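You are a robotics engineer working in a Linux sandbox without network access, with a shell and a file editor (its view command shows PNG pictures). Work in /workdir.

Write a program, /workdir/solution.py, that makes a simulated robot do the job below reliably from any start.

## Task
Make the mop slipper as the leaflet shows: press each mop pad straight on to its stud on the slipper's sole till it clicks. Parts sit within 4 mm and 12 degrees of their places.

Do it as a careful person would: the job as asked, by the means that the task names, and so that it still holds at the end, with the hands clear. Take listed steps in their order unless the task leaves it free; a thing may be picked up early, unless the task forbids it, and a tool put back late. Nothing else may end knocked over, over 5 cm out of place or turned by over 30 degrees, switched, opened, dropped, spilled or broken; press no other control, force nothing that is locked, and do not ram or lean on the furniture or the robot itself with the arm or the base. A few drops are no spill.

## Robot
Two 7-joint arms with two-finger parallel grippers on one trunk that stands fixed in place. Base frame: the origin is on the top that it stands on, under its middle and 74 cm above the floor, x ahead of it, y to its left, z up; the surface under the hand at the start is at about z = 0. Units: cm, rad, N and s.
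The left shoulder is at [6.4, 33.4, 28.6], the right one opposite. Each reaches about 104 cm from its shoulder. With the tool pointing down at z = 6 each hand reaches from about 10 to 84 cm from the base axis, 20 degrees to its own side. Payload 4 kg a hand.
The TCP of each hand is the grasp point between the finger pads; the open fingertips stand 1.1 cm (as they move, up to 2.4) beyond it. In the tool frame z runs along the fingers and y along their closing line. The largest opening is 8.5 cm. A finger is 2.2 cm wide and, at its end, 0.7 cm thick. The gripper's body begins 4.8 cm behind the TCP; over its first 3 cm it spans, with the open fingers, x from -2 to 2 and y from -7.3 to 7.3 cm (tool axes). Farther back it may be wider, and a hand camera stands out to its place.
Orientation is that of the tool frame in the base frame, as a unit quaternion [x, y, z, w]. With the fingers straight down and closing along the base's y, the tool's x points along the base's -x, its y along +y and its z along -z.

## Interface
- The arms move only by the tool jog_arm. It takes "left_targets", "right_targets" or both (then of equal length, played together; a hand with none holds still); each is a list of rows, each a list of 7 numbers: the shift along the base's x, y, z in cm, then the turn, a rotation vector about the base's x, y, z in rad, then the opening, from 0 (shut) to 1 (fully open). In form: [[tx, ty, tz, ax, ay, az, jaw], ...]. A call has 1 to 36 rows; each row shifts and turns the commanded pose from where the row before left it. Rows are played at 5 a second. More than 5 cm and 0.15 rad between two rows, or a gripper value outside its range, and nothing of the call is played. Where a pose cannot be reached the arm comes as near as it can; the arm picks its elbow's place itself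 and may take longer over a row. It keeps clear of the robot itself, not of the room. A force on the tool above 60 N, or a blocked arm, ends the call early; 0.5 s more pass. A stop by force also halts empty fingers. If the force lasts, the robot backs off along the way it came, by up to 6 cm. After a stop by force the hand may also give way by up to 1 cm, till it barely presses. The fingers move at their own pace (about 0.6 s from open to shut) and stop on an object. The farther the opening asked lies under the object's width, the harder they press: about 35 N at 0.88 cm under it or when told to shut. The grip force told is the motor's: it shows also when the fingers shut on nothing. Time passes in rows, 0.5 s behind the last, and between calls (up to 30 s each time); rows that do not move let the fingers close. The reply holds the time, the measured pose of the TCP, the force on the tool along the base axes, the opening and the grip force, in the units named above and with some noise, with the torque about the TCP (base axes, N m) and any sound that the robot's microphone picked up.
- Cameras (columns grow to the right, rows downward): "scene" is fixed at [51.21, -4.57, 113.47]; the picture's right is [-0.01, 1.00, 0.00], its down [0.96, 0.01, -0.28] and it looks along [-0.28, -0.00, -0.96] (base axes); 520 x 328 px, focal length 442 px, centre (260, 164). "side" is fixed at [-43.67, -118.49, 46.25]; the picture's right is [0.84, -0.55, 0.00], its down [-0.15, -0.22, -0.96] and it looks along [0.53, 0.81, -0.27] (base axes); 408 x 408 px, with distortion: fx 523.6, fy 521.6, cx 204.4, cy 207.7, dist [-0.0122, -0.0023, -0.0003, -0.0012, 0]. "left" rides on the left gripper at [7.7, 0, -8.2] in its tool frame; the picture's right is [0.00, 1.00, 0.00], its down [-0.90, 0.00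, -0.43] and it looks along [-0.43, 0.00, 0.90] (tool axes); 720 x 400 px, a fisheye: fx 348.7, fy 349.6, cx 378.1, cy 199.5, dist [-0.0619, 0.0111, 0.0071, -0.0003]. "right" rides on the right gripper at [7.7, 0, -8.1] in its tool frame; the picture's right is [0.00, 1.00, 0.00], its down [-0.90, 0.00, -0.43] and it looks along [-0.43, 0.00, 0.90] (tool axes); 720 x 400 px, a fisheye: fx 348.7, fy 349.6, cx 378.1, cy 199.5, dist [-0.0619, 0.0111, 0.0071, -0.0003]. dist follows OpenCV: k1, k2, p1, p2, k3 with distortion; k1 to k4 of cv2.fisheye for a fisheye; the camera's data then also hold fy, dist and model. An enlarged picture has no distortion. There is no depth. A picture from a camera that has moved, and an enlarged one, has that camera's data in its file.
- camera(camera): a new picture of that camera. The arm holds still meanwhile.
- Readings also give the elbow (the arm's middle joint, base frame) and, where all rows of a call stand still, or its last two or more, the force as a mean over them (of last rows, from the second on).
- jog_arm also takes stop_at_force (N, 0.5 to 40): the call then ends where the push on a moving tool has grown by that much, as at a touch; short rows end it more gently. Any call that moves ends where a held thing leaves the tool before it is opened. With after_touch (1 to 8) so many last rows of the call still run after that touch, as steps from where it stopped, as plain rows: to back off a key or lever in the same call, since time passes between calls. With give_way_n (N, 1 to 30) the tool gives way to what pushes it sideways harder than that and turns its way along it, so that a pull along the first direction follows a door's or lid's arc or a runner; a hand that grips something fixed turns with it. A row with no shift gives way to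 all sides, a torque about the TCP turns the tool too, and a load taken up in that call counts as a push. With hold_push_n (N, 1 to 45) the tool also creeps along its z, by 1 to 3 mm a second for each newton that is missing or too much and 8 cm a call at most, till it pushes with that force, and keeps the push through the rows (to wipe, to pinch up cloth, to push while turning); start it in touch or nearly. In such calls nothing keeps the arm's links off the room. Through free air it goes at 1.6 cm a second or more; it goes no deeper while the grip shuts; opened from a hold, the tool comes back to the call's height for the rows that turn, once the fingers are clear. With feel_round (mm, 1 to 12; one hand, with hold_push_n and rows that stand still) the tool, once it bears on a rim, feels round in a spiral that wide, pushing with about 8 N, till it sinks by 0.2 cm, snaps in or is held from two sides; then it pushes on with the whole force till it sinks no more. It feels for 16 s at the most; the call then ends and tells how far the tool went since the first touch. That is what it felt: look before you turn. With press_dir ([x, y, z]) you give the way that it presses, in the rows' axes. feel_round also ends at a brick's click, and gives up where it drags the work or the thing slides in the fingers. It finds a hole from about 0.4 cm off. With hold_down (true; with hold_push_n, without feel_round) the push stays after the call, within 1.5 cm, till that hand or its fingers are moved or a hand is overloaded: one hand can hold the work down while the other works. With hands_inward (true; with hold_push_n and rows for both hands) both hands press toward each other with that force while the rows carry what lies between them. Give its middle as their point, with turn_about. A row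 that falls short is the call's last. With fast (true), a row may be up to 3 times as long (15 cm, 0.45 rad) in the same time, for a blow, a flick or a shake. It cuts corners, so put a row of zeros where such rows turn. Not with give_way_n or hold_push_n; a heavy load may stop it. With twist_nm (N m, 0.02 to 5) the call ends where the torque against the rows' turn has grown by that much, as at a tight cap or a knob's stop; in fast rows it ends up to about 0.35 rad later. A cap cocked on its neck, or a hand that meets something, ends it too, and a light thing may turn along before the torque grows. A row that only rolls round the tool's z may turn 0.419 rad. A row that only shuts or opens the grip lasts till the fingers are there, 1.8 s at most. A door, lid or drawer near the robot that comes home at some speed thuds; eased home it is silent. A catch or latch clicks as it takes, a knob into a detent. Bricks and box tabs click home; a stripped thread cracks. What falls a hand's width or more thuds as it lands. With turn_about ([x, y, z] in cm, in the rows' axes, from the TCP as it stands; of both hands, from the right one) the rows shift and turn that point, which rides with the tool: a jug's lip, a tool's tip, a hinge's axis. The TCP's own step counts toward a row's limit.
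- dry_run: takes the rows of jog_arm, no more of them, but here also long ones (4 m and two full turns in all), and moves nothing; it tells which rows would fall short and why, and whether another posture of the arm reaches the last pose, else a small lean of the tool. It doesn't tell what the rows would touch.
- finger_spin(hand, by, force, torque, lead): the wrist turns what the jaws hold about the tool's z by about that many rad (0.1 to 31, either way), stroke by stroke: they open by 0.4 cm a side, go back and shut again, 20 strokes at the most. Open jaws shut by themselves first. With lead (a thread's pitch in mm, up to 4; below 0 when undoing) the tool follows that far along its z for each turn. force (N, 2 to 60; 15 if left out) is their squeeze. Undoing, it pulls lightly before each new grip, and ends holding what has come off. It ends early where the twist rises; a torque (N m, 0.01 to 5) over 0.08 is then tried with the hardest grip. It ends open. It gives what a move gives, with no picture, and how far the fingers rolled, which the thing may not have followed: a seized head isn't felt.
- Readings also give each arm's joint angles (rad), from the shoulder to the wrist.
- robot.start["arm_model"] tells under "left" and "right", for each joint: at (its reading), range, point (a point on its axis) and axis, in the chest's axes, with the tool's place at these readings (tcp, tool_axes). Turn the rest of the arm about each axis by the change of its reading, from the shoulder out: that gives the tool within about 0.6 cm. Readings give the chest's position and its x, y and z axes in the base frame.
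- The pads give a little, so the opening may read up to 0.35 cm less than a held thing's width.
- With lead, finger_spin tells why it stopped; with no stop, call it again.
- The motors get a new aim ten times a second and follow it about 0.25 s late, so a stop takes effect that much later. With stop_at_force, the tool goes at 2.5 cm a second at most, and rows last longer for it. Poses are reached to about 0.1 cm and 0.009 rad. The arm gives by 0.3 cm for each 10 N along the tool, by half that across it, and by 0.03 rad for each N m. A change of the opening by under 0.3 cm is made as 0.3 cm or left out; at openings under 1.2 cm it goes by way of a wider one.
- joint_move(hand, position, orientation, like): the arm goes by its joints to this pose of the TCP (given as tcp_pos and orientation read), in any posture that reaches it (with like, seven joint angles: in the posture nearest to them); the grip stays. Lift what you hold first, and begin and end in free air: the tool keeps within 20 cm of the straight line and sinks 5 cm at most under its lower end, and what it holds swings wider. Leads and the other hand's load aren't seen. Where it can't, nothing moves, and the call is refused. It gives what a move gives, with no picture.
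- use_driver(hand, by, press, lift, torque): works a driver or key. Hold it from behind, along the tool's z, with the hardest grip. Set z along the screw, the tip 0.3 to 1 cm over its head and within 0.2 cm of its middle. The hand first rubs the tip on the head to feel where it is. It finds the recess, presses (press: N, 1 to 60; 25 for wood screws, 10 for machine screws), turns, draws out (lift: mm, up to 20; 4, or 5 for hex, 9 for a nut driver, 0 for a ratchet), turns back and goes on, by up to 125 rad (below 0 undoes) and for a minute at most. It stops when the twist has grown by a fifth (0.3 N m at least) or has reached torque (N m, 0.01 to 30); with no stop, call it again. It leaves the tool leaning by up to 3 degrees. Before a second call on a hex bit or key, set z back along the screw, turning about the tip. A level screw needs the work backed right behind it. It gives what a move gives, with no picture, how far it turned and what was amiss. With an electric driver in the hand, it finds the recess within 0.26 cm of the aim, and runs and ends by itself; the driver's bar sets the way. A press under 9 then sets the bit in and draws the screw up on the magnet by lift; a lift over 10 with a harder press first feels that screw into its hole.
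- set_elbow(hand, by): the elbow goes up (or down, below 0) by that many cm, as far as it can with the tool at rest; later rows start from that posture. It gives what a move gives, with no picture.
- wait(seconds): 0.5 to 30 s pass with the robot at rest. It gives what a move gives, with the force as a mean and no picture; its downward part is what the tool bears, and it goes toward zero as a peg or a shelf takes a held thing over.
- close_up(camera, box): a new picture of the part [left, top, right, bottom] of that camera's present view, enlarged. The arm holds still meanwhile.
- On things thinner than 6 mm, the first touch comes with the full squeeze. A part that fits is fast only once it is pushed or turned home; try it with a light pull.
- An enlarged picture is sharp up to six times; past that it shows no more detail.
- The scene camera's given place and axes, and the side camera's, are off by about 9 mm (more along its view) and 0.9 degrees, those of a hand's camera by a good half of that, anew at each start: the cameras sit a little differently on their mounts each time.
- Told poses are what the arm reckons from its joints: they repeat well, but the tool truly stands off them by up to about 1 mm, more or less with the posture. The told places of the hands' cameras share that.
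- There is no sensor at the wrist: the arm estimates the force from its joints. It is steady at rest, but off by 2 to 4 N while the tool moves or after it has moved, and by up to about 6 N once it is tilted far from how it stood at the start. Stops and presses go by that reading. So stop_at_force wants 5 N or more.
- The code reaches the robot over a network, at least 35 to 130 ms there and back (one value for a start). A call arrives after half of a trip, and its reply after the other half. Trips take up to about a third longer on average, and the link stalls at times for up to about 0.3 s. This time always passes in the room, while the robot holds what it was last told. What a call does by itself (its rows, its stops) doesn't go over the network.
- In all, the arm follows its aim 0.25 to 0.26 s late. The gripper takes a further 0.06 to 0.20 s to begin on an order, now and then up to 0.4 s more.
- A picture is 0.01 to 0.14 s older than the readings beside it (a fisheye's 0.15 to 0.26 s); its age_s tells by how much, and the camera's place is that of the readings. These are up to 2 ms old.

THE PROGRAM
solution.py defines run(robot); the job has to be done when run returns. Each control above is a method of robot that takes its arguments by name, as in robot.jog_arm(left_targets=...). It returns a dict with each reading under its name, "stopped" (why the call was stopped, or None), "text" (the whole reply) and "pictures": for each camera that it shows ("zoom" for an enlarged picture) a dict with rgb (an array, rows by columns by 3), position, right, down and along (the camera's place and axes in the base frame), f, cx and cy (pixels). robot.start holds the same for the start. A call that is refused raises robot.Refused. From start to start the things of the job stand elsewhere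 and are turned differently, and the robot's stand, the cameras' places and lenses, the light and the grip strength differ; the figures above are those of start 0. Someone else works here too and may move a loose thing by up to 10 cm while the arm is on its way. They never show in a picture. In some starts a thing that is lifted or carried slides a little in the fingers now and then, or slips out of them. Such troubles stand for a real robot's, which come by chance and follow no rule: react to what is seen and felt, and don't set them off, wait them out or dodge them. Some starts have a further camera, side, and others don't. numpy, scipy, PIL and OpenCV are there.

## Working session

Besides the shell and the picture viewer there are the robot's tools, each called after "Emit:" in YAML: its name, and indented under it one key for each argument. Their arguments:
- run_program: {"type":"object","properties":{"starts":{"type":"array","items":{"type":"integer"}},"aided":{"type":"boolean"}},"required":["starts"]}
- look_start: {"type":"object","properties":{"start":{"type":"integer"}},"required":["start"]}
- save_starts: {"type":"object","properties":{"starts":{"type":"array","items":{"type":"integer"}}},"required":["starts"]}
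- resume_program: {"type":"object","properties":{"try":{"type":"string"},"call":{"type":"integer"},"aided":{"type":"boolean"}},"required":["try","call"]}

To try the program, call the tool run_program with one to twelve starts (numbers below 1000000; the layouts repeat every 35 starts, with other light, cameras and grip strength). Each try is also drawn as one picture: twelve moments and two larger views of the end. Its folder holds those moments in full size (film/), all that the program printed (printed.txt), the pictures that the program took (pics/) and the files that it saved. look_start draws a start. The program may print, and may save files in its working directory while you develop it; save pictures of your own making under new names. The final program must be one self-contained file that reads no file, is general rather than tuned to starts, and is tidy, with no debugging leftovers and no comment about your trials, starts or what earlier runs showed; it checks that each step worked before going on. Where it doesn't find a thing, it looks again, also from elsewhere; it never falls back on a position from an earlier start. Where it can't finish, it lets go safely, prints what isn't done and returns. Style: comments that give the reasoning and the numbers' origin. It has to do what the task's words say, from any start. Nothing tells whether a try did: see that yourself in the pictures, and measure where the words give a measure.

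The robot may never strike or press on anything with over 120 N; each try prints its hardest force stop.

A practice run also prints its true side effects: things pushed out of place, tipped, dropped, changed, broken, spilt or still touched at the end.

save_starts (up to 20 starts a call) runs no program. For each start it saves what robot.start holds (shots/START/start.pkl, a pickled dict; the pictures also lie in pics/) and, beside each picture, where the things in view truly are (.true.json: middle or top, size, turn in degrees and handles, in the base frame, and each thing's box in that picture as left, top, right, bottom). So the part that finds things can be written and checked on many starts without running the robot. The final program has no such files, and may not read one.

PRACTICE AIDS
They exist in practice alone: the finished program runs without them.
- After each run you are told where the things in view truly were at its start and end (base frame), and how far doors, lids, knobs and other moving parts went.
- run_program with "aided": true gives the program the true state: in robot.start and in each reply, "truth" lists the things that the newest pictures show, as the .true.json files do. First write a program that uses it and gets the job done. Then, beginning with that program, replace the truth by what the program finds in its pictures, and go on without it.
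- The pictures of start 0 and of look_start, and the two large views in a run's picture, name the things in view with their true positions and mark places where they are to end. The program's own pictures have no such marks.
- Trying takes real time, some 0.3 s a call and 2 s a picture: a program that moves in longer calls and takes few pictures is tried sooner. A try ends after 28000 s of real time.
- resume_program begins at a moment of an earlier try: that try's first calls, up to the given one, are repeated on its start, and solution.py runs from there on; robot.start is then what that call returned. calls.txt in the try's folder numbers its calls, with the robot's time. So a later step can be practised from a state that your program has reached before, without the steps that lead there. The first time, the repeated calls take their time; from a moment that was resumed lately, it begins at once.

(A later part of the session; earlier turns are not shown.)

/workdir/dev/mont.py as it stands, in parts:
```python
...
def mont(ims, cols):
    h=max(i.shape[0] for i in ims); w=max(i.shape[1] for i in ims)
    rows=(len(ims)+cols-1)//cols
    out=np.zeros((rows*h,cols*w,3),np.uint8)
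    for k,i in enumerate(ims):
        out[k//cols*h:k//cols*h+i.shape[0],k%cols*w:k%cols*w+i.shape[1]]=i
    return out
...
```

```bash
cd /workdir; ls; ls dev runs; cat dev/p0_head.py dev/p0b_kit.py dev/p1_kin.py
```

```text
dev
pics
runs
shots
solution.py
start0
dev:
ba.py
base.py
cal5.pkl
cam.py
e1.py
e2.py
e3.py
e4.py
e5.py
e6.py
exp_base.py
layouts.png
mont.py
p0_head.py
p0b_kit.py
p1_kin.py
p2_room.py
scene_0.png
scene_12.png
scene_24.png
truth.py
v.png
v2.png

runs:
003_start0
004_start0
005_start0
006_start0
007_start0
008_start0
009_start0
import itertools
from dataclasses import dataclass

import cv2
import numpy as np
from scipy.optimize import least_squares, minimize
from scipy.spatial import ConvexHull
from scipy.spatial.distance import cdist
from scipy.spatial.transform import Rotation

# -------------------------------------------------------------------- the kit
SOLE_Z, STUD_Z, PIN_Z = 8.2, 8.3, 8.6
PAD_HEIGHT = 2.6
SLIPPER_BOXES = [(14.0, 5.8, PIN_Z, 4.0), (16.0, 1.4, PIN_Z, 0.3), (7.8, 5.6, PIN_Z, 0.3), (17.2, 5.7, 1.0, 0.1)]
LEAFLET_SIZE, LEAFLET_LEAN, LEAFLET_DEPTH, LEAFLET_TOP = (42.0, 30.4), np.radians(29.5), 19.3, 26.5
class Shape:
    def __init__(s,half): s.half=half
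SHAPES={'square':Shape((2,2)),'long':Shape((2,4.15)),'heel':Shape((2.2,4.15)),'toe':Shape((2.2,4.85))}

# ------------------------------------------------------------------ the robot
# How far the fingertips stand beyond the TCP at each opening (felt on the table).
TIP_OPENINGS, TIP_REACH = (0, 2, 4, 5, 6, 8.5), (2.37, 2.38, 2.21, 2.07, 1.87, 1.08)
FULL_OPENING = 8.5
JOINT_SPARE = 0.12          # rad kept from each joint's end, so straight moves can follow


def spin(angle):
    """The 2-D rotation by an angle."""
    return np.array([[np.cos(angle), -np.sin(angle)], [np.sin(angle), np.cos(angle)]])


def wrap(angle, period=2 * np.pi):
    return (angle + period / 2) % period - period / 2


def placed(pose, points):
    """Points given in the frame pose = (x, y, yaw), in the base frame; z is kept."""
    out = np.array(points, float)
    out[..., :2] = out[..., :2] @ spin(pose[2]).T + pose[:2]
    return out


def tool_axes(yaw, tilt=0.0, lean=0.0):
    """Fingers down, camera looking toward yaw. Tilt swings the fingers that way, lean sideways."""
    return Rotation.from_euler("ZYX", [yaw, -tilt, lean]).as_matrix() @ np.diag([-1.0, 1, -1])


def tip_reach(opening):
    return float(np.interp(opening, TIP_OPENINGS, TIP_REACH))


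def hand_balls(opening):
    """The hand as balls (x, y, z, radius) in tool axes, measured on pictures of it."""
    y, z = opening / 2, tip_reach(opening)
    finger = [(-.55, y + .5, z - .55, .55), (.55, y + .5, z - .55, .55), (0, y + .6, z - 1.7, 1.1),
              (0, y + .7, z - 3.2, 1.1), (0, y + 1.8, z - 5, 1.5), (0, y / 2 + 4, -5.2, 1.4),
              (0, 5.7, -7.3, 1.5), (0, 1.5, -7.3, 2.7), (5.8, 2.8, -16, 2.3)]
    middle = [(0, 0, -depth, 4.0) for depth in (11.5, 15, 18.5, 22, 26)]
    fittings = [(8.1, 0, -10, 2.2), (5.3, 0, -11.5, 1.4), (5.8, 0, -16, 2.3),
                (-4, 0, -9.4, 2.1), (-4, 0, -11.4, 2.1)]
    return np.array(finger + [(a, -b, c, r) for a, b, c, r in finger] + middle + fittings)


def ball_row(start, end, radius, count):
    return np.c_[np.linspace(start, end, count), np.full(count, radius)]


# The camera mast between the arms: foot, clamp, leaning rod and head.
MAST = np.vstack([[(0, 0, 1.5, 4.9), (0, 0, 5.5, 3.8), (-12, 0, 85, 7.5)],
                  ball_row((-7, 0, 9), (5.5, 0, 9), 2.3, 7),
                  ball_row((0, 0, 11), (-17, 0, 78), 2.3, 24)])


class Arm:
    """Kinematics of one arm from the robot's own arm model. Postures come as rows of q."""

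    def __init__(self, model, chest):
        self.axis = np.array(model["axis"]) / np.linalg.norm(model["axis"], axis=1)[:, None]
        self.point = np.array(model["point"]) + chest
        self.at = np.array(model["at"])
        self.low, self.high = np.array(model["range"]).T
        self.tcp = np.array(model["tcp"]) + chest
        self.tool = Rotation.from_matrix(np.transpose(model["tool_axes"])).as_matrix()
        self.cross = np.array([np.cross(np.eye(3), a) for a in self.axis])
        self.foot = self.point[0] * (1, 1, 0)
        p, a = self.point, self.axis
        links = [ball_row(self.foot + (0, 0, 3), p[0] - (0, 0, 2), 4.9, 4),
                 np.vstack([ball_row(p[0] + (0, 0, 2), p[0] + (0, 0, 7), 4.9, 2),
                            ball_row(p[1] - 2.3 * a[1], p[1] + 2.3 * a[1], 5, 2)]),
                 ball_row(p[1], p[2], 5, 5)[1:],
                 np.vstack([ball_row(p[2], p[3], 5, 5)[1:-1],
                            ball_row(p[3] - 2.3 * a[3], p[3] + 2.3 * a[3], 5, 2)]),
                 ball_row(p[3], p[4], 4.6, 5)[1:],
                 np.vstack([ball_row(p[4], p[5], 4.1, 3)[1:-1],
                            ball_row(p[5] - 1.6 * a[5], p[5] + 1.6 * a[5], 4, 2)])]
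        self.link_balls = np.vstack(links)
        self.link = np.concatenate([np.full(len(b), k) for k, b in enumerate(links)])

    def frames(self, q):
        """How each link (0 is the foot) is turned and shifted from its place in the model."""
        turns, shifts = [np.tile(np.eye(3), (len(q), 1, 1))], [np.zeros((len(q), 3))]
        for j, cross in enumerate(self.cross):
            angle = (q[:, j] - self.at[j])[:, None, None]
            turn = turns[j] @ (np.eye(3) + np.sin(angle) * cross + (1 - np.cos(angle)) * (cross @ cross))
            shifts.append(shifts[j] + (turns[j] - turn) @ self.point[j])
            turns.append(turn)
        return np.stack(turns, 1), np.stack(shifts, 1)

    def pose(self, q):
        turns, shifts = self.frames(np.atleast_2d(q))
        return turns[:, 7] @ self.tcp + shifts[:, 7], turns[:, 7] @ self.tool

    def balls(self, q, tool_balls):
        """Centres (postures x balls x 3) and radii of the links' balls, then the tool's."""
        turns, shifts = self.frames(np.atleast_2d(q))
        home = np.vstack([self.link_balls[:, :3], tool_balls[:, :3] @ self.tool.T + self.tcp])
        link = np.r_[self.link, np.full(len(tool_balls), 7)]
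        centres = np.einsum("nbij,bj->nbi", turns[:, link], home) + shifts[:, link]
        return centres, np.r_[self.link_balls[:, 3], tool_balls[:, 3]]

    def solve(self, q, position, axes, steps=25):
        """Damped least squares from the postures q. Returns postures and which of them hold."""
        q = np.array(q, float)
        lever = 20.0                                    # cm that a radian of error counts as
        for step in range(steps + 1):
            turns, shifts = self.frames(q)
            tcp = turns[:, 7] @ self.tcp + shifts[:, 7]
            twist = Rotation.from_matrix(axes @ (turns[:, 7] @ self.tool).transpose(0, 2, 1))
            error = np.c_[position - tcp, lever * twist.as_rotvec()]
            if step == steps:
                break
            axis = np.einsum("njab,jb->nja", turns[:, :7], self.axis)
            point = np.einsum("njab,jb->nja", turns[:, :7], self.point) + shifts[:, :7]
            jacobian = np.dstack([np.cross(axis, tcp[:, None] - point), lever * axis])
            square = jacobian.transpose(0, 2, 1) @ jacobian + 0.5 * np.eye(6)
            change = (jacobian @ np.linalg.solve(square, error[..., None]))[..., 0]
            q = wrap(q + change / np.maximum(1, np.abs(change).max(1) / 0.5)[:, None])
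            q[:, 1::2] = np.clip(q[:, 1::2], self.low[1::2], self.high[1::2])
        inside = (q > self.low + JOINT_SPARE) & (q < self.high - JOINT_SPARE)
        return q, inside.all(1) & (np.abs(error).max(1) < 0.05)
```

```bash
cd /workdir; cat dev/p2_room.py dev/exp_base.py
```

```text
# ------------------------------------------------------------------- the room
@dataclass(eq=False)
class Pad:
    colour: str
    kind: str
    pose: np.ndarray        # x, y and yaw of the pad's own frame
    blur: float = 0.0       # cm that a pixel covered in the picture that gave the pose


class Room:
    """What is known to stand on the table, and how far points are from it."""

    def __init__(self, feet):
        self.feet = feet
        self.slipper = None
        self.leaflet = None
        self.pads = []      # lying loose
        self.seated = {}    # by their number in SLOTS
        self.visited = []   # places where things of the job were seen

    def boxes(self, without=None):
        """Rows of x, y, yaw, half length, half width, top and corner radius."""
        rows = []
        if self.slipper is not None:
            rows += [(*self.slipper, *box) for box in SLIPPER_BOXES]
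        for pads, floor in ((self.pads, 0), (self.seated.values(), SOLE_Z)):
            rows += [(*pad.pose, *SHAPES[pad.kind].half, floor + PAD_HEIGHT, 1.0)
                     for pad in pads if pad is not without]
        return np.array(rows).reshape(-1, 7)

    def box_distance(self, points, without=None):
        x, y, yaw, length, width, top, corner = self.boxes(without).T
        dx, dy = points[..., :1] - x, points[..., 1:2] - y
        along = np.abs(dx * np.cos(yaw) + dy * np.sin(yaw)) - length + corner
        across = np.abs(dy * np.cos(yaw) - dx * np.sin(yaw)) - width + corner
        side = outside(along, across) - corner
        return outside(side, points[..., 2:] - top).min(-1, initial=np.inf)

    def leaflet_distance(self, points):
        """The leaflet on its stand is a wedge."""
        if self.leaflet is None:
            return np.full(points.shape[:-1], np.inf)
        x, y = np.moveaxis((points[..., :2] - self.leaflet[:2]) @ spin(self.leaflet[2]), -1, 0)
        z = points[..., 2]
        front = z * np.sin(LEAFLET_LEAN) - y * np.cos(LEAFLET_LEAN)
        wedge = np.maximum(np.maximum(front, y - LEAFLET_DEPTH), z - LEAFLET_TOP)
        return outside(np.abs(x) - LEAFLET_SIZE[0] / 2, wedge)

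    def unknown_distance(self, points):
        """Away from the job's own things, anything as tall as a leaflet may stand."""
        known = [foot[:2] for foot in self.feet] + [(-1, 0)]
        if self.leaflet is not None:
            known += self.visited
        planes = ConvexHull(known).equations
        beyond = (points[..., :2] @ planes[:, :2].T + planes[:, 2]).max(-1)
        return np.maximum(15 - beyond, points[..., 2] - LEAFLET_TOP - 1)

    def distance(self, points, without=None):
        return np.minimum.reduce([self.box_distance(points, without), self.leaflet_distance(points),
                                  self.unknown_distance(points)])


def outside(a, b):
    """Distance to a corner, from the signed distances to its two faces."""
    return np.hypot(np.maximum(a, 0), np.maximum(b, 0)) + np.minimum(np.maximum(a, b), 0)


class Planner:
    """Finds clear postures and paths for one arm while the other one stands still."""

    def __init__(self, arm, room, robot_balls, tool_balls, rng, without=None):
        self.arm, self.room, self.rng = arm, room, rng
        self.robot_balls, self.tool_balls, self.without = robot_balls, tool_balls, without
        self.link = np.r_[arm.link, np.full(len(tool_balls), 7)]

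    def gap(self, q):
        """The least distance of each posture from the room, the rest of the robot and itself."""
        centres, radii = self.arm.balls(q, self.tool_balls)
        moving = self.link >= 2
        points, size = centres[:, moving], radii[moving]
        # Near the table only the fingertips may come close: they count as 2 cm higher.
        table = points[..., 2] + np.where(size < 0.6, 2, 0)
        others = cdist(points.reshape(-1, 3), self.robot_balls[:, :3]) - self.robot_balls[:, 3]
        gap = np.minimum.reduce([self.room.distance(points, self.without), table,
                                 others.min(1).reshape(table.shape)]) - size
        far, near = self.link >= 6, self.link <= 2
        own = np.linalg.norm(centres[:, far, None] - centres[:, None, near], axis=-1)
        own -= radii[far, None] + radii[near]
        return np.minimum(gap.min(1), own.min((1, 2)))

    def postures(self, now, stations, axes, least=0.5, tries=24):
        """Postures from which the tool can go straight through each list of stations.

        Returns, for those with a gap of at least `least`, the list's number, the posture
        at its first station and a cost that grows as the gap shrinks.
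        """
        stations, axes = np.array(stations, float), np.array(axes)
        which = np.repeat(np.arange(len(stations)), tries)
        q = self.rng.uniform(self.arm.low, self.arm.high, (len(which), 7)) * (1, .6, 1, 1, 1, .8, 1)
        near = np.arange(len(q)) % tries < tries // 3
        q[near] = now + self.rng.normal(0, 0.4, (near.sum(), 7))
        q[::tries] = now
        gap = np.full(len(q), np.inf)
        for k in reversed(range(stations.shape[1])):
            first = k == stations.shape[1] - 1
            new, good = self.arm.solve(q, stations[which, k], axes[which], 30 if first else 6)
            good &= first | (np.abs(new - q).max(1) < 0.7)
            q, which, gap = new[good], which[good], gap[good]
            if len(q):
                gap = np.minimum(gap, self.gap(q))
                q, which, gap = q[gap > least], which[gap > least], gap[gap > least]
            if not len(q):
                return which, q, gap
        # Costs are in radians of joint travel. Joints near their ends cost, too.
        spare = np.minimum(q - self.arm.low, self.arm.high - q).min(1)
        return which, q, 1.5 * np.maximum(3 - gap, 0) + 4 * np.maximum(0.35 - spare, 0)

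    def path(self, start, goal, margin=3.0):
        """Postures from start to goal, joined by clear lines in joint space; None if none."""
        ends = np.array([start, goal])
        end_gaps = self.gap(ends)

        def clear(a, b):
            q = np.linspace(a, b, 2 + int(np.abs(b - a).max() / 0.03))
            # An end may be tighter than the margin; from there the gap has to grow.
            needed = (end_gaps - 0.3 + 2 * np.abs(q[:, None] - ends).max(2)).min(1)
            needed = np.minimum(needed, margin)
            return all((self.gap(q[k::4]) > needed[k::4]).all() for k in range(min(4, len(q))))

        route = [start, goal] if clear(start, goal) else self.grow_trees(start, goal, clear)
        if route is None:
            return None
        # Cut corners: join random points of the route wherever that is clear.
        for _ in range(40 if len(route) > 2 else 0):
            if len(route) == 2:
                break
            i, j = np.sort(self.rng.choice(len(route) - 1, 2, replace=False))
            u, v = np.clip(self.rng.uniform(-0.7, 1, 2), 0, 1)
            a, b = route[i] + u * (route[i + 1] - route[i]), route[j + 1] + v * (route[j] - route[j + 1])
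            shorter = route[:i + 1] + [a] * int(u > 0) + [b] * int(v > 0) + route[j + 1:]
            if route_cost(shorter) < route_cost(route) and clear(a, b):
                route = shorter
        return route

    def grow_trees(self, start, goal, clear):
        """Two random trees grow from the ends till they can be joined (RRT-Connect)."""
        trees = [[[start]], [[goal]]]
        for attempt in range(500):
            tree, other = trees[attempt % 2], trees[1 - attempt % 2]
            aim = start + self.rng.uniform() * (goal - start) + self.rng.normal(0, 0.3 + attempt / 200, 7)
            aim = np.clip(aim, self.arm.low + JOINT_SPARE, self.arm.high - JOINT_SPARE)
            branch = min(tree, key=lambda b: np.linalg.norm(b[-1] - aim))
            step = aim - branch[-1]
            node = branch[-1] + step * min(1, self.rng.uniform(0.2, 1) / np.abs(step).max())
            if not clear(branch[-1], node):
                continue
            tree.append(branch + [node])
            for mate in sorted(other, key=lambda b: np.linalg.norm(b[-1] - node))[:2]:
                if clear(node, mate[-1]):
                    route = tree[-1] + mate[::-1]
                    return route[::-1] if attempt % 2 else route
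        return None

    def legs(self, a, b):
        """Splits a line till joint_move's rules hold: near the chord, and sinking little."""
        tcp = self.arm.pose(np.linspace(a, b, 15))[0]
        bow = np.linalg.norm(tcp - np.linspace(tcp[0], tcp[-1], 15), axis=1).max()
        if bow < 14 and tcp[:, 2].min() > min(tcp[0, 2], tcp[-1, 2]) - 3:
            return [b]
        return self.legs(a, (a + b) / 2) + self.legs((a + b) / 2, b)


def travel(a, b):
    """The joint that turns most sets a move's time; the others count a little."""
    change = np.abs(a - b)
    return change.max(-1) + 0.1 * change.sum(-1)


def route_cost(route):
    return sum(travel(a, b) + 0.3 for a, b in zip(route, route[1:]))

import pickle, time
class X:
    """experiment driver built on the planner, fed by the truth"""
    def __init__(s, robot):
        s.r=robot; s.last=robot.start; st=robot.start
        s.arms={h:Arm(st['arm_model'][h],np.array(st['chest position'])) for h in ('left','right')}
        s.room=Room([a.foot for a in s.arms.values()]); s.rng=np.random.default_rng(0)
        s.w={'left':8.5,'right':8.5}; s.cmd={}
        for h in s.arms: s.sync(h)
    def load(s,T):
        s.room.pads=[]
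        for t in T:
            pose=np.array([*t['centre'][:2],np.radians(t['yaw'])])
            if 'slipper' in t['name']: s.room.slipper=pose
            elif t['name']=='leaflet': s.room.leaflet=np.r_[placed(pose,[0,-9.65]),pose[2]]
            elif 'mop pad' in t['name'] and t['centre'][2]<3: s.room.pads.append(Pad(*t['name'].split()[:2],pose))
            else: continue
            if t['name']!='leaflet': s.room.visited.append(pose[:2])
    def q(s,h): return np.array(s.last[h+'_joint angles'])
    def sync(s,h): s.cmd[h]=(np.array(s.last[h+'_tcp_pos']),Rotation.from_quat(s.last[h+'_orientation']).as_matrix())
    def planner(s,h,without=None,w=None):
        o='left' if h=='right' else 'right'; c,r=s.arms[o].balls(s.q(o),hand_balls(s.w[o]))
        return Planner(s.arms[h],s.room,np.vstack([MAST,np.c_[c[0],r]]),hand_balls(s.w[h] if w is None else w),s.rng,without)
    def show(s,h,tag=''):
        L=s.last
        print(tag,h,L['clock'],L[h+'_tcp_pos'],'F',L[h+'_contact_force'],'w',L[h+'_gripper_width'],L[h+'_grasp_force'],(L['stopped'] or '')[:70],[l[:150] for l in L['text'].split('\n') if not l.startswith(('left_','right_','chest','clock','stop')) and 'joints allow' not in l])
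    def reach(s,h,stations,axes,without=None):
        P=s.planner(h,without); i,q,c=P.postures(s.q(h),stations,axes,tries=40)
        if not len(q): print('no posture',stations[0]); return None
        k=np.argmin(c+travel(q,s.q(h))); route=P.path(s.q(h),q[k])
        if route is None: print('no path'); return None
        for a,b in zip(route,route[1:]):
            for g in P.legs(a,b):
                p,R=s.arms[h].pose(g); t0=s.last['clock']; d=np.abs(g-s.q(h)).max()
                try: s.last=s.r.joint_move(hand=h,position=p[0].tolist(),orientation=Rotation.from_matrix(R[0]).as_quat().tolist(),like=g.tolist())
                except s.r.Refused as e: print('REFUSED',e,P.gap(g)); return None
                s.cmd[h]=(p[0],R[0]); s.show(h,'jm dq %.2f t %.1f err %.3f'%(d,s.last['clock']-t0,np.abs(g-s.q(h)).max()))
        return i[k]
    def go(s,h,p=None,R=None,w=None,step=4.0,hold=0,**kw):
        p0,R0=s.cmd[h]; p=p0 if p is None else np.array(p,float); R=R0 if R is None else R
        if w is not None: s.w[h]=w
        d=p-p0; rv=Rotation.from_matrix(R@R0.T).as_rotvec(); j=s.w[h]/8.5
        n=max(1,int(np.ceil(max(np.linalg.norm(d)/step,np.linalg.norm(rv)/0.14))))
        qp=s.q(h)[None]
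        for k in range(1,5): qp,_=s.arms[h].solve(qp,p0+d*k/4,Rotation.from_rotvec(rv*k/4).as_matrix()@R0,6)
        s.last=s.r.jog_arm(**{h+'_targets':[[*(d/n).tolist(),*(rv/n).tolist(),j]]*n+[[0,0,0,0,0,0,j]]*hold},**kw)
        s.cmd[h]=(p,R)
        if s.last['stopped'] or 'out of reach' in s.last['text']: s.sync(h)
        s.show(h,'go qerr %.2f'%np.abs(qp[0]-s.q(h)).max()); return s.last
    def pic(s,h,name,box):
        r=s.r.close_up(camera=h,box=box); p=r['pictures']['zoom']
        cv2.imwrite(name+'.png',p['rgb'][:,:,::-1]); pickle.dump((p,s.last,r.get('truth')),open(name+'.pkl','wb'))
        return r
```

```bash
cd /workdir; cat dev/cam.py dev/truth.py dev/mont.py dev/ba.py dev/e6.py
```

```text
import numpy as np, cv2
def project(p, X):
    X=np.asarray(X,float)
    R=np.array([p['right'],p['down'],p['along']]); c=(X-p['position'])@R.T
    z=np.maximum(c[...,2],1e-6); a=c[...,0]/z; b=c[...,1]/z; r=np.hypot(a,b)+1e-12
    m=p.get('model')
    if m=='fisheye':
        t=np.arctan(r); k=p['dist']; s=t*(1+k[0]*t**2+k[1]*t**4+k[2]*t**6+k[3]*t**8)/r; a,b=a*s,b*s
    elif m=='radial':
        k=p['dist']; s=1+k[0]*r**2+k[1]*r**4+k[4]*r**6; a,b=a*s+2*k[2]*a*b+k[3]*(r*r+2*a*a),b*s+k[2]*(r*r+2*b*b)+2*k[3]*a*b
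    return np.stack([p['f']*a+p['cx'],p.get('fy',p['f'])*b+p['cy']],-1)
def warp(p, X):
    uv=project(p,X).astype(np.float32)-0.5
    return cv2.remap(p['rgb'],uv[...,0],uv[...,1],cv2.INTER_LINEAR)
from scipy.spatial.transform import Rotation as Rot
def corr(p,c):
    R=np.array([p['right'],p['down'],p['along']]).T
    q=dict(p); q['position']=p['position']+R@c[:3]; R=R@Rot.from_rotvec(c[3:]).as_matrix(); q['right'],q['down'],q['along']=R.T
    return q
def plane(p,o,ex,ey,xr,yr,res,grid=None,gain=1.0):
    gx,gy=np.meshgrid(np.arange(*xr,res),np.arange(yr[1],yr[0],-res))
    im=warp(p,np.array(o)+gx[...,None]*np.array(ex)+gy[...,None]*np.array(ey))[:,:,::-1]
    im=np.clip(im*gain,0,255).astype(np.uint8)
    if grid:
        for x in np.arange(np.ceil(xr[0]/grid)*grid,xr[1],grid):
            u=int((x-xr[0])/res); im[:,u]=im[:,u]*0.5+np.array([0,127,0]); cv2.putText(im,'%g'%x,(u+1,12),0,0.35,(0,255,255))
        for y in np.arange(np.ceil(yr[0]/grid)*grid+1e-6,yr[1],grid):
            v=min(int((yr[1]-y)/res),len(im)-1); im[v]=im[v]*0.5+np.array([0,127,0]); cv2.putText(im,'%g'%round(y,2),(1,v-1),0,0.35,(0,255,255))
    return im
import json, glob
def things(s):
    th={}
    for f in glob.glob(f'/workdir/shots/{s%35}/pics/*.true.json')+glob.glob(f'/workdir/shots/{s%35+35}/pics/*.true.json'):
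        for t in json.load(open(f))['things']:
            th[(t['name'],tuple(t['centre']))]=t
    return list(th.values())
import pickle, sys, numpy as np, cv2
def mont(ims, cols):
    h=max(i.shape[0] for i in ims); w=max(i.shape[1] for i in ims)
    rows=(len(ims)+cols-1)//cols
    out=np.zeros((rows*h,cols*w,3),np.uint8)
    for k,i in enumerate(ims):
        out[k//cols*h:k//cols*h+i.shape[0],k%cols*w:k%cols*w+i.shape[1]]=i
    return out
if __name__=='__main__':
    for j in range(0,36,12):
        ims=[]
        for s in range(j,j+12):
            st=pickle.load(open(f'shots/{s}/start.pkl','rb'))
            im=st['pictures']['scene']['rgb'][:,:,::-1].copy()
            cv2.putText(im,str(s),(5,20),0,0.7,(255,0,255),2)
            ims.append(im)
        cv2.imwrite(f'dev/scene_{j}.png',mont(ims,3))
import pickle, glob, numpy as np, cv2
from scipy.spatial.transform import Rotation as Rot
from scipy.optimize import least_squares
from cam import *
from mont import mont
D='../runs/005_start0/'
V=[]
for f in sorted(glob.glob(D+'cal_*.pkl')):
    r=pickle.load(open(f,'rb')); h='left' if 'left' in f else 'right'
    V.append((h,r['pictures']['zoom'],r))
ST=np.array([[-11.3,0],[-6.8,0],[-2.3,-2.25],[-2.3,2.25],[2.3,-2.25],[2.3,2.25],[6.9,-2.25],[6.9,2.25],[11.2,0]])
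a=np.radians(-96);R2=np.array([[np.cos(a),-np.sin(a)],[np.sin(a),np.cos(a)]])
P=np.c_[ST@R2.T+[29.9,-6.5],np.full(9,8.25)]
def corr(p,c):
    R=np.array([p['right'],p['down'],p['along']]).T
    q=dict(p); q['position']=p['position']+R@c[:3]; R=R@Rot.from_rotvec(c[3:]).as_matrix(); q['right'],q['down'],q['along']=R.T
    return q
def find(p,X,span,res=0.03,rad=0.66):
    n=int((span+1)/res); g=(np.arange(-n,n+1))*res
    gx,gy=np.meshgrid(g,g)
    im=warp(p,X+np.stack([gx,gy,0*gx],-1)).astype(np.float32).mean(2)
    im=cv2.GaussianBlur(im,(0,0),1.0)
    dx=cv2.Sobel(im,cv2.CV_32F,1,0);dy=cv2.Sobel(im,cv2.CV_32F,0,1);m=np.hypot(dx,dy)+8
    k=int(1/res);kx,ky=np.meshgrid(np.arange(-k,k+1)*res,np.arange(-k,k+1)*res);r=np.hypot(kx,ky)+1e-9
    ring=np.exp(-((r-rad)/0.04)**2/2);ring/=ring.sum()
    w=1/m**1.5
    s=cv2.filter2D((dx*dx-dy*dy)*w,-1,(ring*(kx*kx-ky*ky)/r**2).astype(np.float32))+cv2.filter2D(2*dx*dy*w,-1,(ring*2*kx*ky/r**2).astype(np.float32))
    s=s[k:-k,k:-k];i,j=np.unravel_index(s.argmax(),s.shape)
    return X+[g[j+k],g[i+k],0],s.max(),im
C={'left':np.zeros(6),'right':np.zeros(6)}
for it,span in enumerate((1.5,0.5,0.3)):
    obs=[];ims=[]
    for vi,(h,p,r) in enumerate(V):
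        q=corr(p,C[h])
        for k in range(9):
            X,s,im=find(q,P[k],span); obs.append((vi,k,project(q,X),s))
            if vi%3==0: ims.append(np.dstack([im]*3).astype(np.uint8))
    def res(x):
        c={'left':x[:6],'right':x[6:12]};PP=x[12:39].reshape(9,3);Q=[corr(p,c[h]) for h,p,r in V]
        return np.concatenate([project(Q[vi],PP[k]+(x[39:42] if V[vi][0]=='right' else 0))-uv for vi,k,uv,s in obs])
    o=least_squares(res,np.r_[C['left'],C['right'],P.ravel(),0,0,0],loss='soft_l1')
    C={'left':o.x[:6],'right':o.x[6:12]};P=o.x[12:39].reshape(9,3)
    e=o.fun.reshape(-1,9,2);print(it,'rms',np.sqrt((e**2).mean()),'score',np.percentile([o_[3] for o_ in obs],[0,5,50]))
print(np.round(C['left'],4),np.round(C['right'],4),o.x[39:42].round(3))
print('per view mean',e.mean(1).round(1).tolist());print('per view sd',e.std(1).round(1).tolist())
d=P[8]-P[0];a=np.arctan2(d[1],d[0]);R2=np.array([[np.cos(a),-np.sin(a)],[np.sin(a),np.cos(a)]])
print(np.degrees(a),(P[8]+P[0])/2);print(np.c_[(P[:,:2]-(P[8]+P[0])[:2]/2)@R2,P[:,2]].round(3))
for rad in (0.58,0.62,0.64,0.66,0.68,0.7,0.74): print(rad,np.mean([find(corr(p,C[h]),P[k],0.1,rad=rad)[1] for h,p,r in V for k in range(9)]))
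# sole plane mosaic
h,p,r=V[1];q=corr(p,C[h]);gx,gy=np.meshgrid(np.arange(-18,18,0.04),np.arange(8,-8,-0.04))
W=warp(q,np.dstack([np.dstack([gx,gy])@R2.T+(P[8]+P[0])[:2]/2,0*gx+P[:,2].mean()]))[:,:,::-1]
m=mont(ims,9);cv2.imwrite('v.png',mont([W,m],1))
pickle.dump((C,P),open('cal5.pkl','wb'))
# camera in tool, FK check
st=pickle.load(open('../shots/0/start.pkl','rb'))
for h,p,r in V[::3]:
    R=Rot.from_quat(r[h+'_orientation']).as_matrix();t=np.array(r[h+'_tcp_pos'])
    m=st['arm_model'][h];T=np.eye(4)
    for j in range(7):
        ax=np.array(m['axis'][j]);Rj=Rot.from_rotvec(ax/np.linalg.norm(ax)*(r[h+'_joint angles'][j]-m['at'][j])).as_matrix();M=np.eye(4);M[:3,:3]=Rj;M[:3,3]=m['point'][j]-Rj@m['point'][j];T=T@M
    fk=T[:3,:3]@m['tcp']+T[:3,3]+r['chest position']
    print(h,(R.T@(p['position']-t)).round(2),(R.T@p['along']).round(4),(R.T@p['right']).round(4),'fk err',(fk-t).round(2),Rot.from_matrix(T[:3,:3]@np.array(m['tool_axes']).T@R.T).magnitude().round(4))
def run(robot):
    x=X(robot); x.load(robot.start['truth'])
    x.go('right',x.cmd['right'][0]*[1,1,0]+[0,0,44]); x.go('left',x.cmd['left'][0]*[1,1,0]+[0,0,44])
    pad=lambda k:[p for p in x.room.pads if p.kind==k][0]
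    def views(h,p,name):
        for k in range(4):
            R=tool_axes(p.pose[2]+k*np.pi/2+0.6,0.1)
            if x.reach(h,[[[*p.pose[:2],13]]],[R]) is not None:
                x.go(h,hold=1); x.pic(h,f'{name}_v{k}',[238,60,518,340])
    def pick(h,p,name,z=4.2):
        Rs=[tool_axes(p.pose[2]+np.pi/2+k*np.pi) for k in range(2)]
        k=x.reach(h,[[[*p.pose[:2],zz] for zz in (13,8,z)]]*2,Rs,p); print('pick',name,k)
        x.go(h,w=6,hold=1); x.pic(h,name+'_pre',[238,60,518,340])
        x.go(h,[*p.pose[:2],z],step=2,hold=1); x.pic(h,name+'_open',[238,80,518,360])
        x.go(h,w=0,hold=3); r=x.pic(h,name+'_held',[238,80,518,360]); print([t for t in r['truth'] if name in t['name']])
        x.go(h,[*p.pose[:2],18]); x.room.pads.remove(p)
    def under(h,o,name):
        s=1 if h=='left' else -1
        x.reach(h,[[[34,s*12,48]]],[tool_axes(-s*np.pi/2,1.3)])
        p,R=x.cmd[h]; T=p+R[:,2]*4
        Rs=[];S=[]
        for roll in np.arange(8)*np.pi/4:
            Ro=R@np.diag([-1.,1,-1])@Rotation.from_euler('z',roll).as_matrix()@Rotation.from_euler('y',0.44).as_matrix()
            Rs.append(Ro);S.append([T+R[:,2]*22-Ro@[7.7,0,-8.2]])
        x.reach(o,S,Rs); x.go(o,hold=1); x.go(h,hold=1); x.pic(o,name+'_under',[278,100,478,300])
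    def park(h):
        s=1 if h=='left' else -1
        x.reach(h,[[[12,s*68,46]]],[tool_axes(s*1.4)])
    park('right')
    p=pad('heel'); views('left',p,'heel'); pick('left',p,'heel'); under('left','right','heel')
    park('left')
    p=pad('toe'); views('right',p,'toe'); pick('right',p,'toe'); under('right','left','toe')
    park('left')
    # the robot's own margins
    for tgt,yaw in (((6,0,12),np.pi),((2,33,12),np.pi/2)):
        P=x.planner('right',w=3)
        start=np.array(tgt)+([16,0,4] if tgt[1]==0 else [12,-16,4])
        x.room.slipper=x.room.slipper
        if x.reach('right',[[start+[0,0,8]]],[tool_axes(yaw)]) is None: continue
        d=(np.array(tgt)-x.cmd['right'][0])/30
        r=robot.dry_run(right_targets=[[*d.tolist(),0,0,0,0]]*30); print(r['text'])
        q=x.q('right')[None];g=[]
        for k in range(30):
            q,ok=x.arms['right'].solve(q,x.cmd['right'][0]+d*(k+1),x.cmd['right'][1],6)
            c,rr=x.arms['right'].balls(q,hand_balls(3)); m=P.link>=2
            g.append((k+1,round(float((cdist(c[0][m],P.robot_balls[:,:3])-P.robot_balls[:,3]-rr[m,None]).min()),1)))
        print(g)
```

View /workdir/start0/pics/000_scene.png

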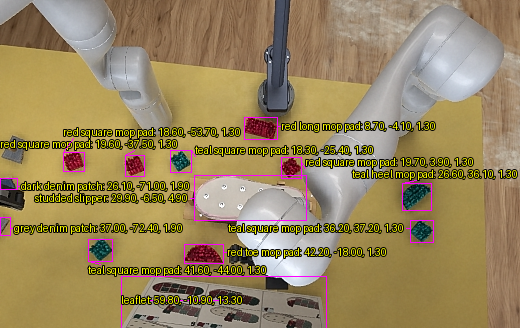

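```bash
cd /workdir; ls runs/009_start0 runs/005_start0; cd dev; python3 -c "
import cv2,numpy as np
from mont import mont
D='../runs/009_start0/'
ims=[cv2.resize(cv2.imread(D+n+'.png'),(400,400),interpolation=cv2.INTER_AREA) for n in ['heel_v1','heel_pre','heel_open','heel_held','toe_v0','toe_v1','toe_open','toe_held','heel_under']]
cv2.imwrite('v.png',mont(ims,3))
"
```

```text
runs/005_start0:
cal_left0.pkl
cal_left0.png
cal_left1.pkl
cal_left1.png
cal_left2.pkl
cal_left2.png
cal_left3.pkl
cal_left3.png
cal_left4.pkl
cal_left4.png
cal_left5.pkl
cal_left5.png
cal_left6.pkl
cal_left6.png
cal_left7.pkl
cal_left7.png
cal_right10.pkl
cal_right10.png
cal_right11.pkl
cal_right11.png
cal_right12.pkl
cal_right12.png
cal_right13.pkl
cal_right13.png
cal_right14.pkl
cal_right14.png
cal_right15.pkl
cal_right15.png
cal_right8.pkl
cal_right8.png
cal_right9.pkl
cal_right9.png
calls.txt
film
film.png
hand_back.pkl
hand_back.png
hand_front.pkl
hand_front.png
hand_side.pkl
hand_side.png
leaf1.pkl
leaf1.png
mast1.pkl
mast1.png
mast2.pkl
mast2.png
pics
printed.txt
solution.py
wide.pkl
wide.png

runs/009_start0:
calls.txt
film
film.png
heel_held.pkl
heel_held.png
heel_open.pkl
heel_open.png
heel_pre.pkl
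heel_pre.png
heel_under.pkl
heel_under.png
heel_v1.pkl
heel_v1.png
pics
printed.txt
solution.py
toe_held.pkl
toe_held.png
toe_open.pkl
toe_open.png
toe_pre.pkl
toe_pre.png
toe_under.pkl
toe_under.png
toe_v0.pkl
toe_v0.png
toe_v1.pkl
toe_v1.png
toe_v2.pkl
toe_v2.png
toe_v3.pkl
toe_v3.png
```

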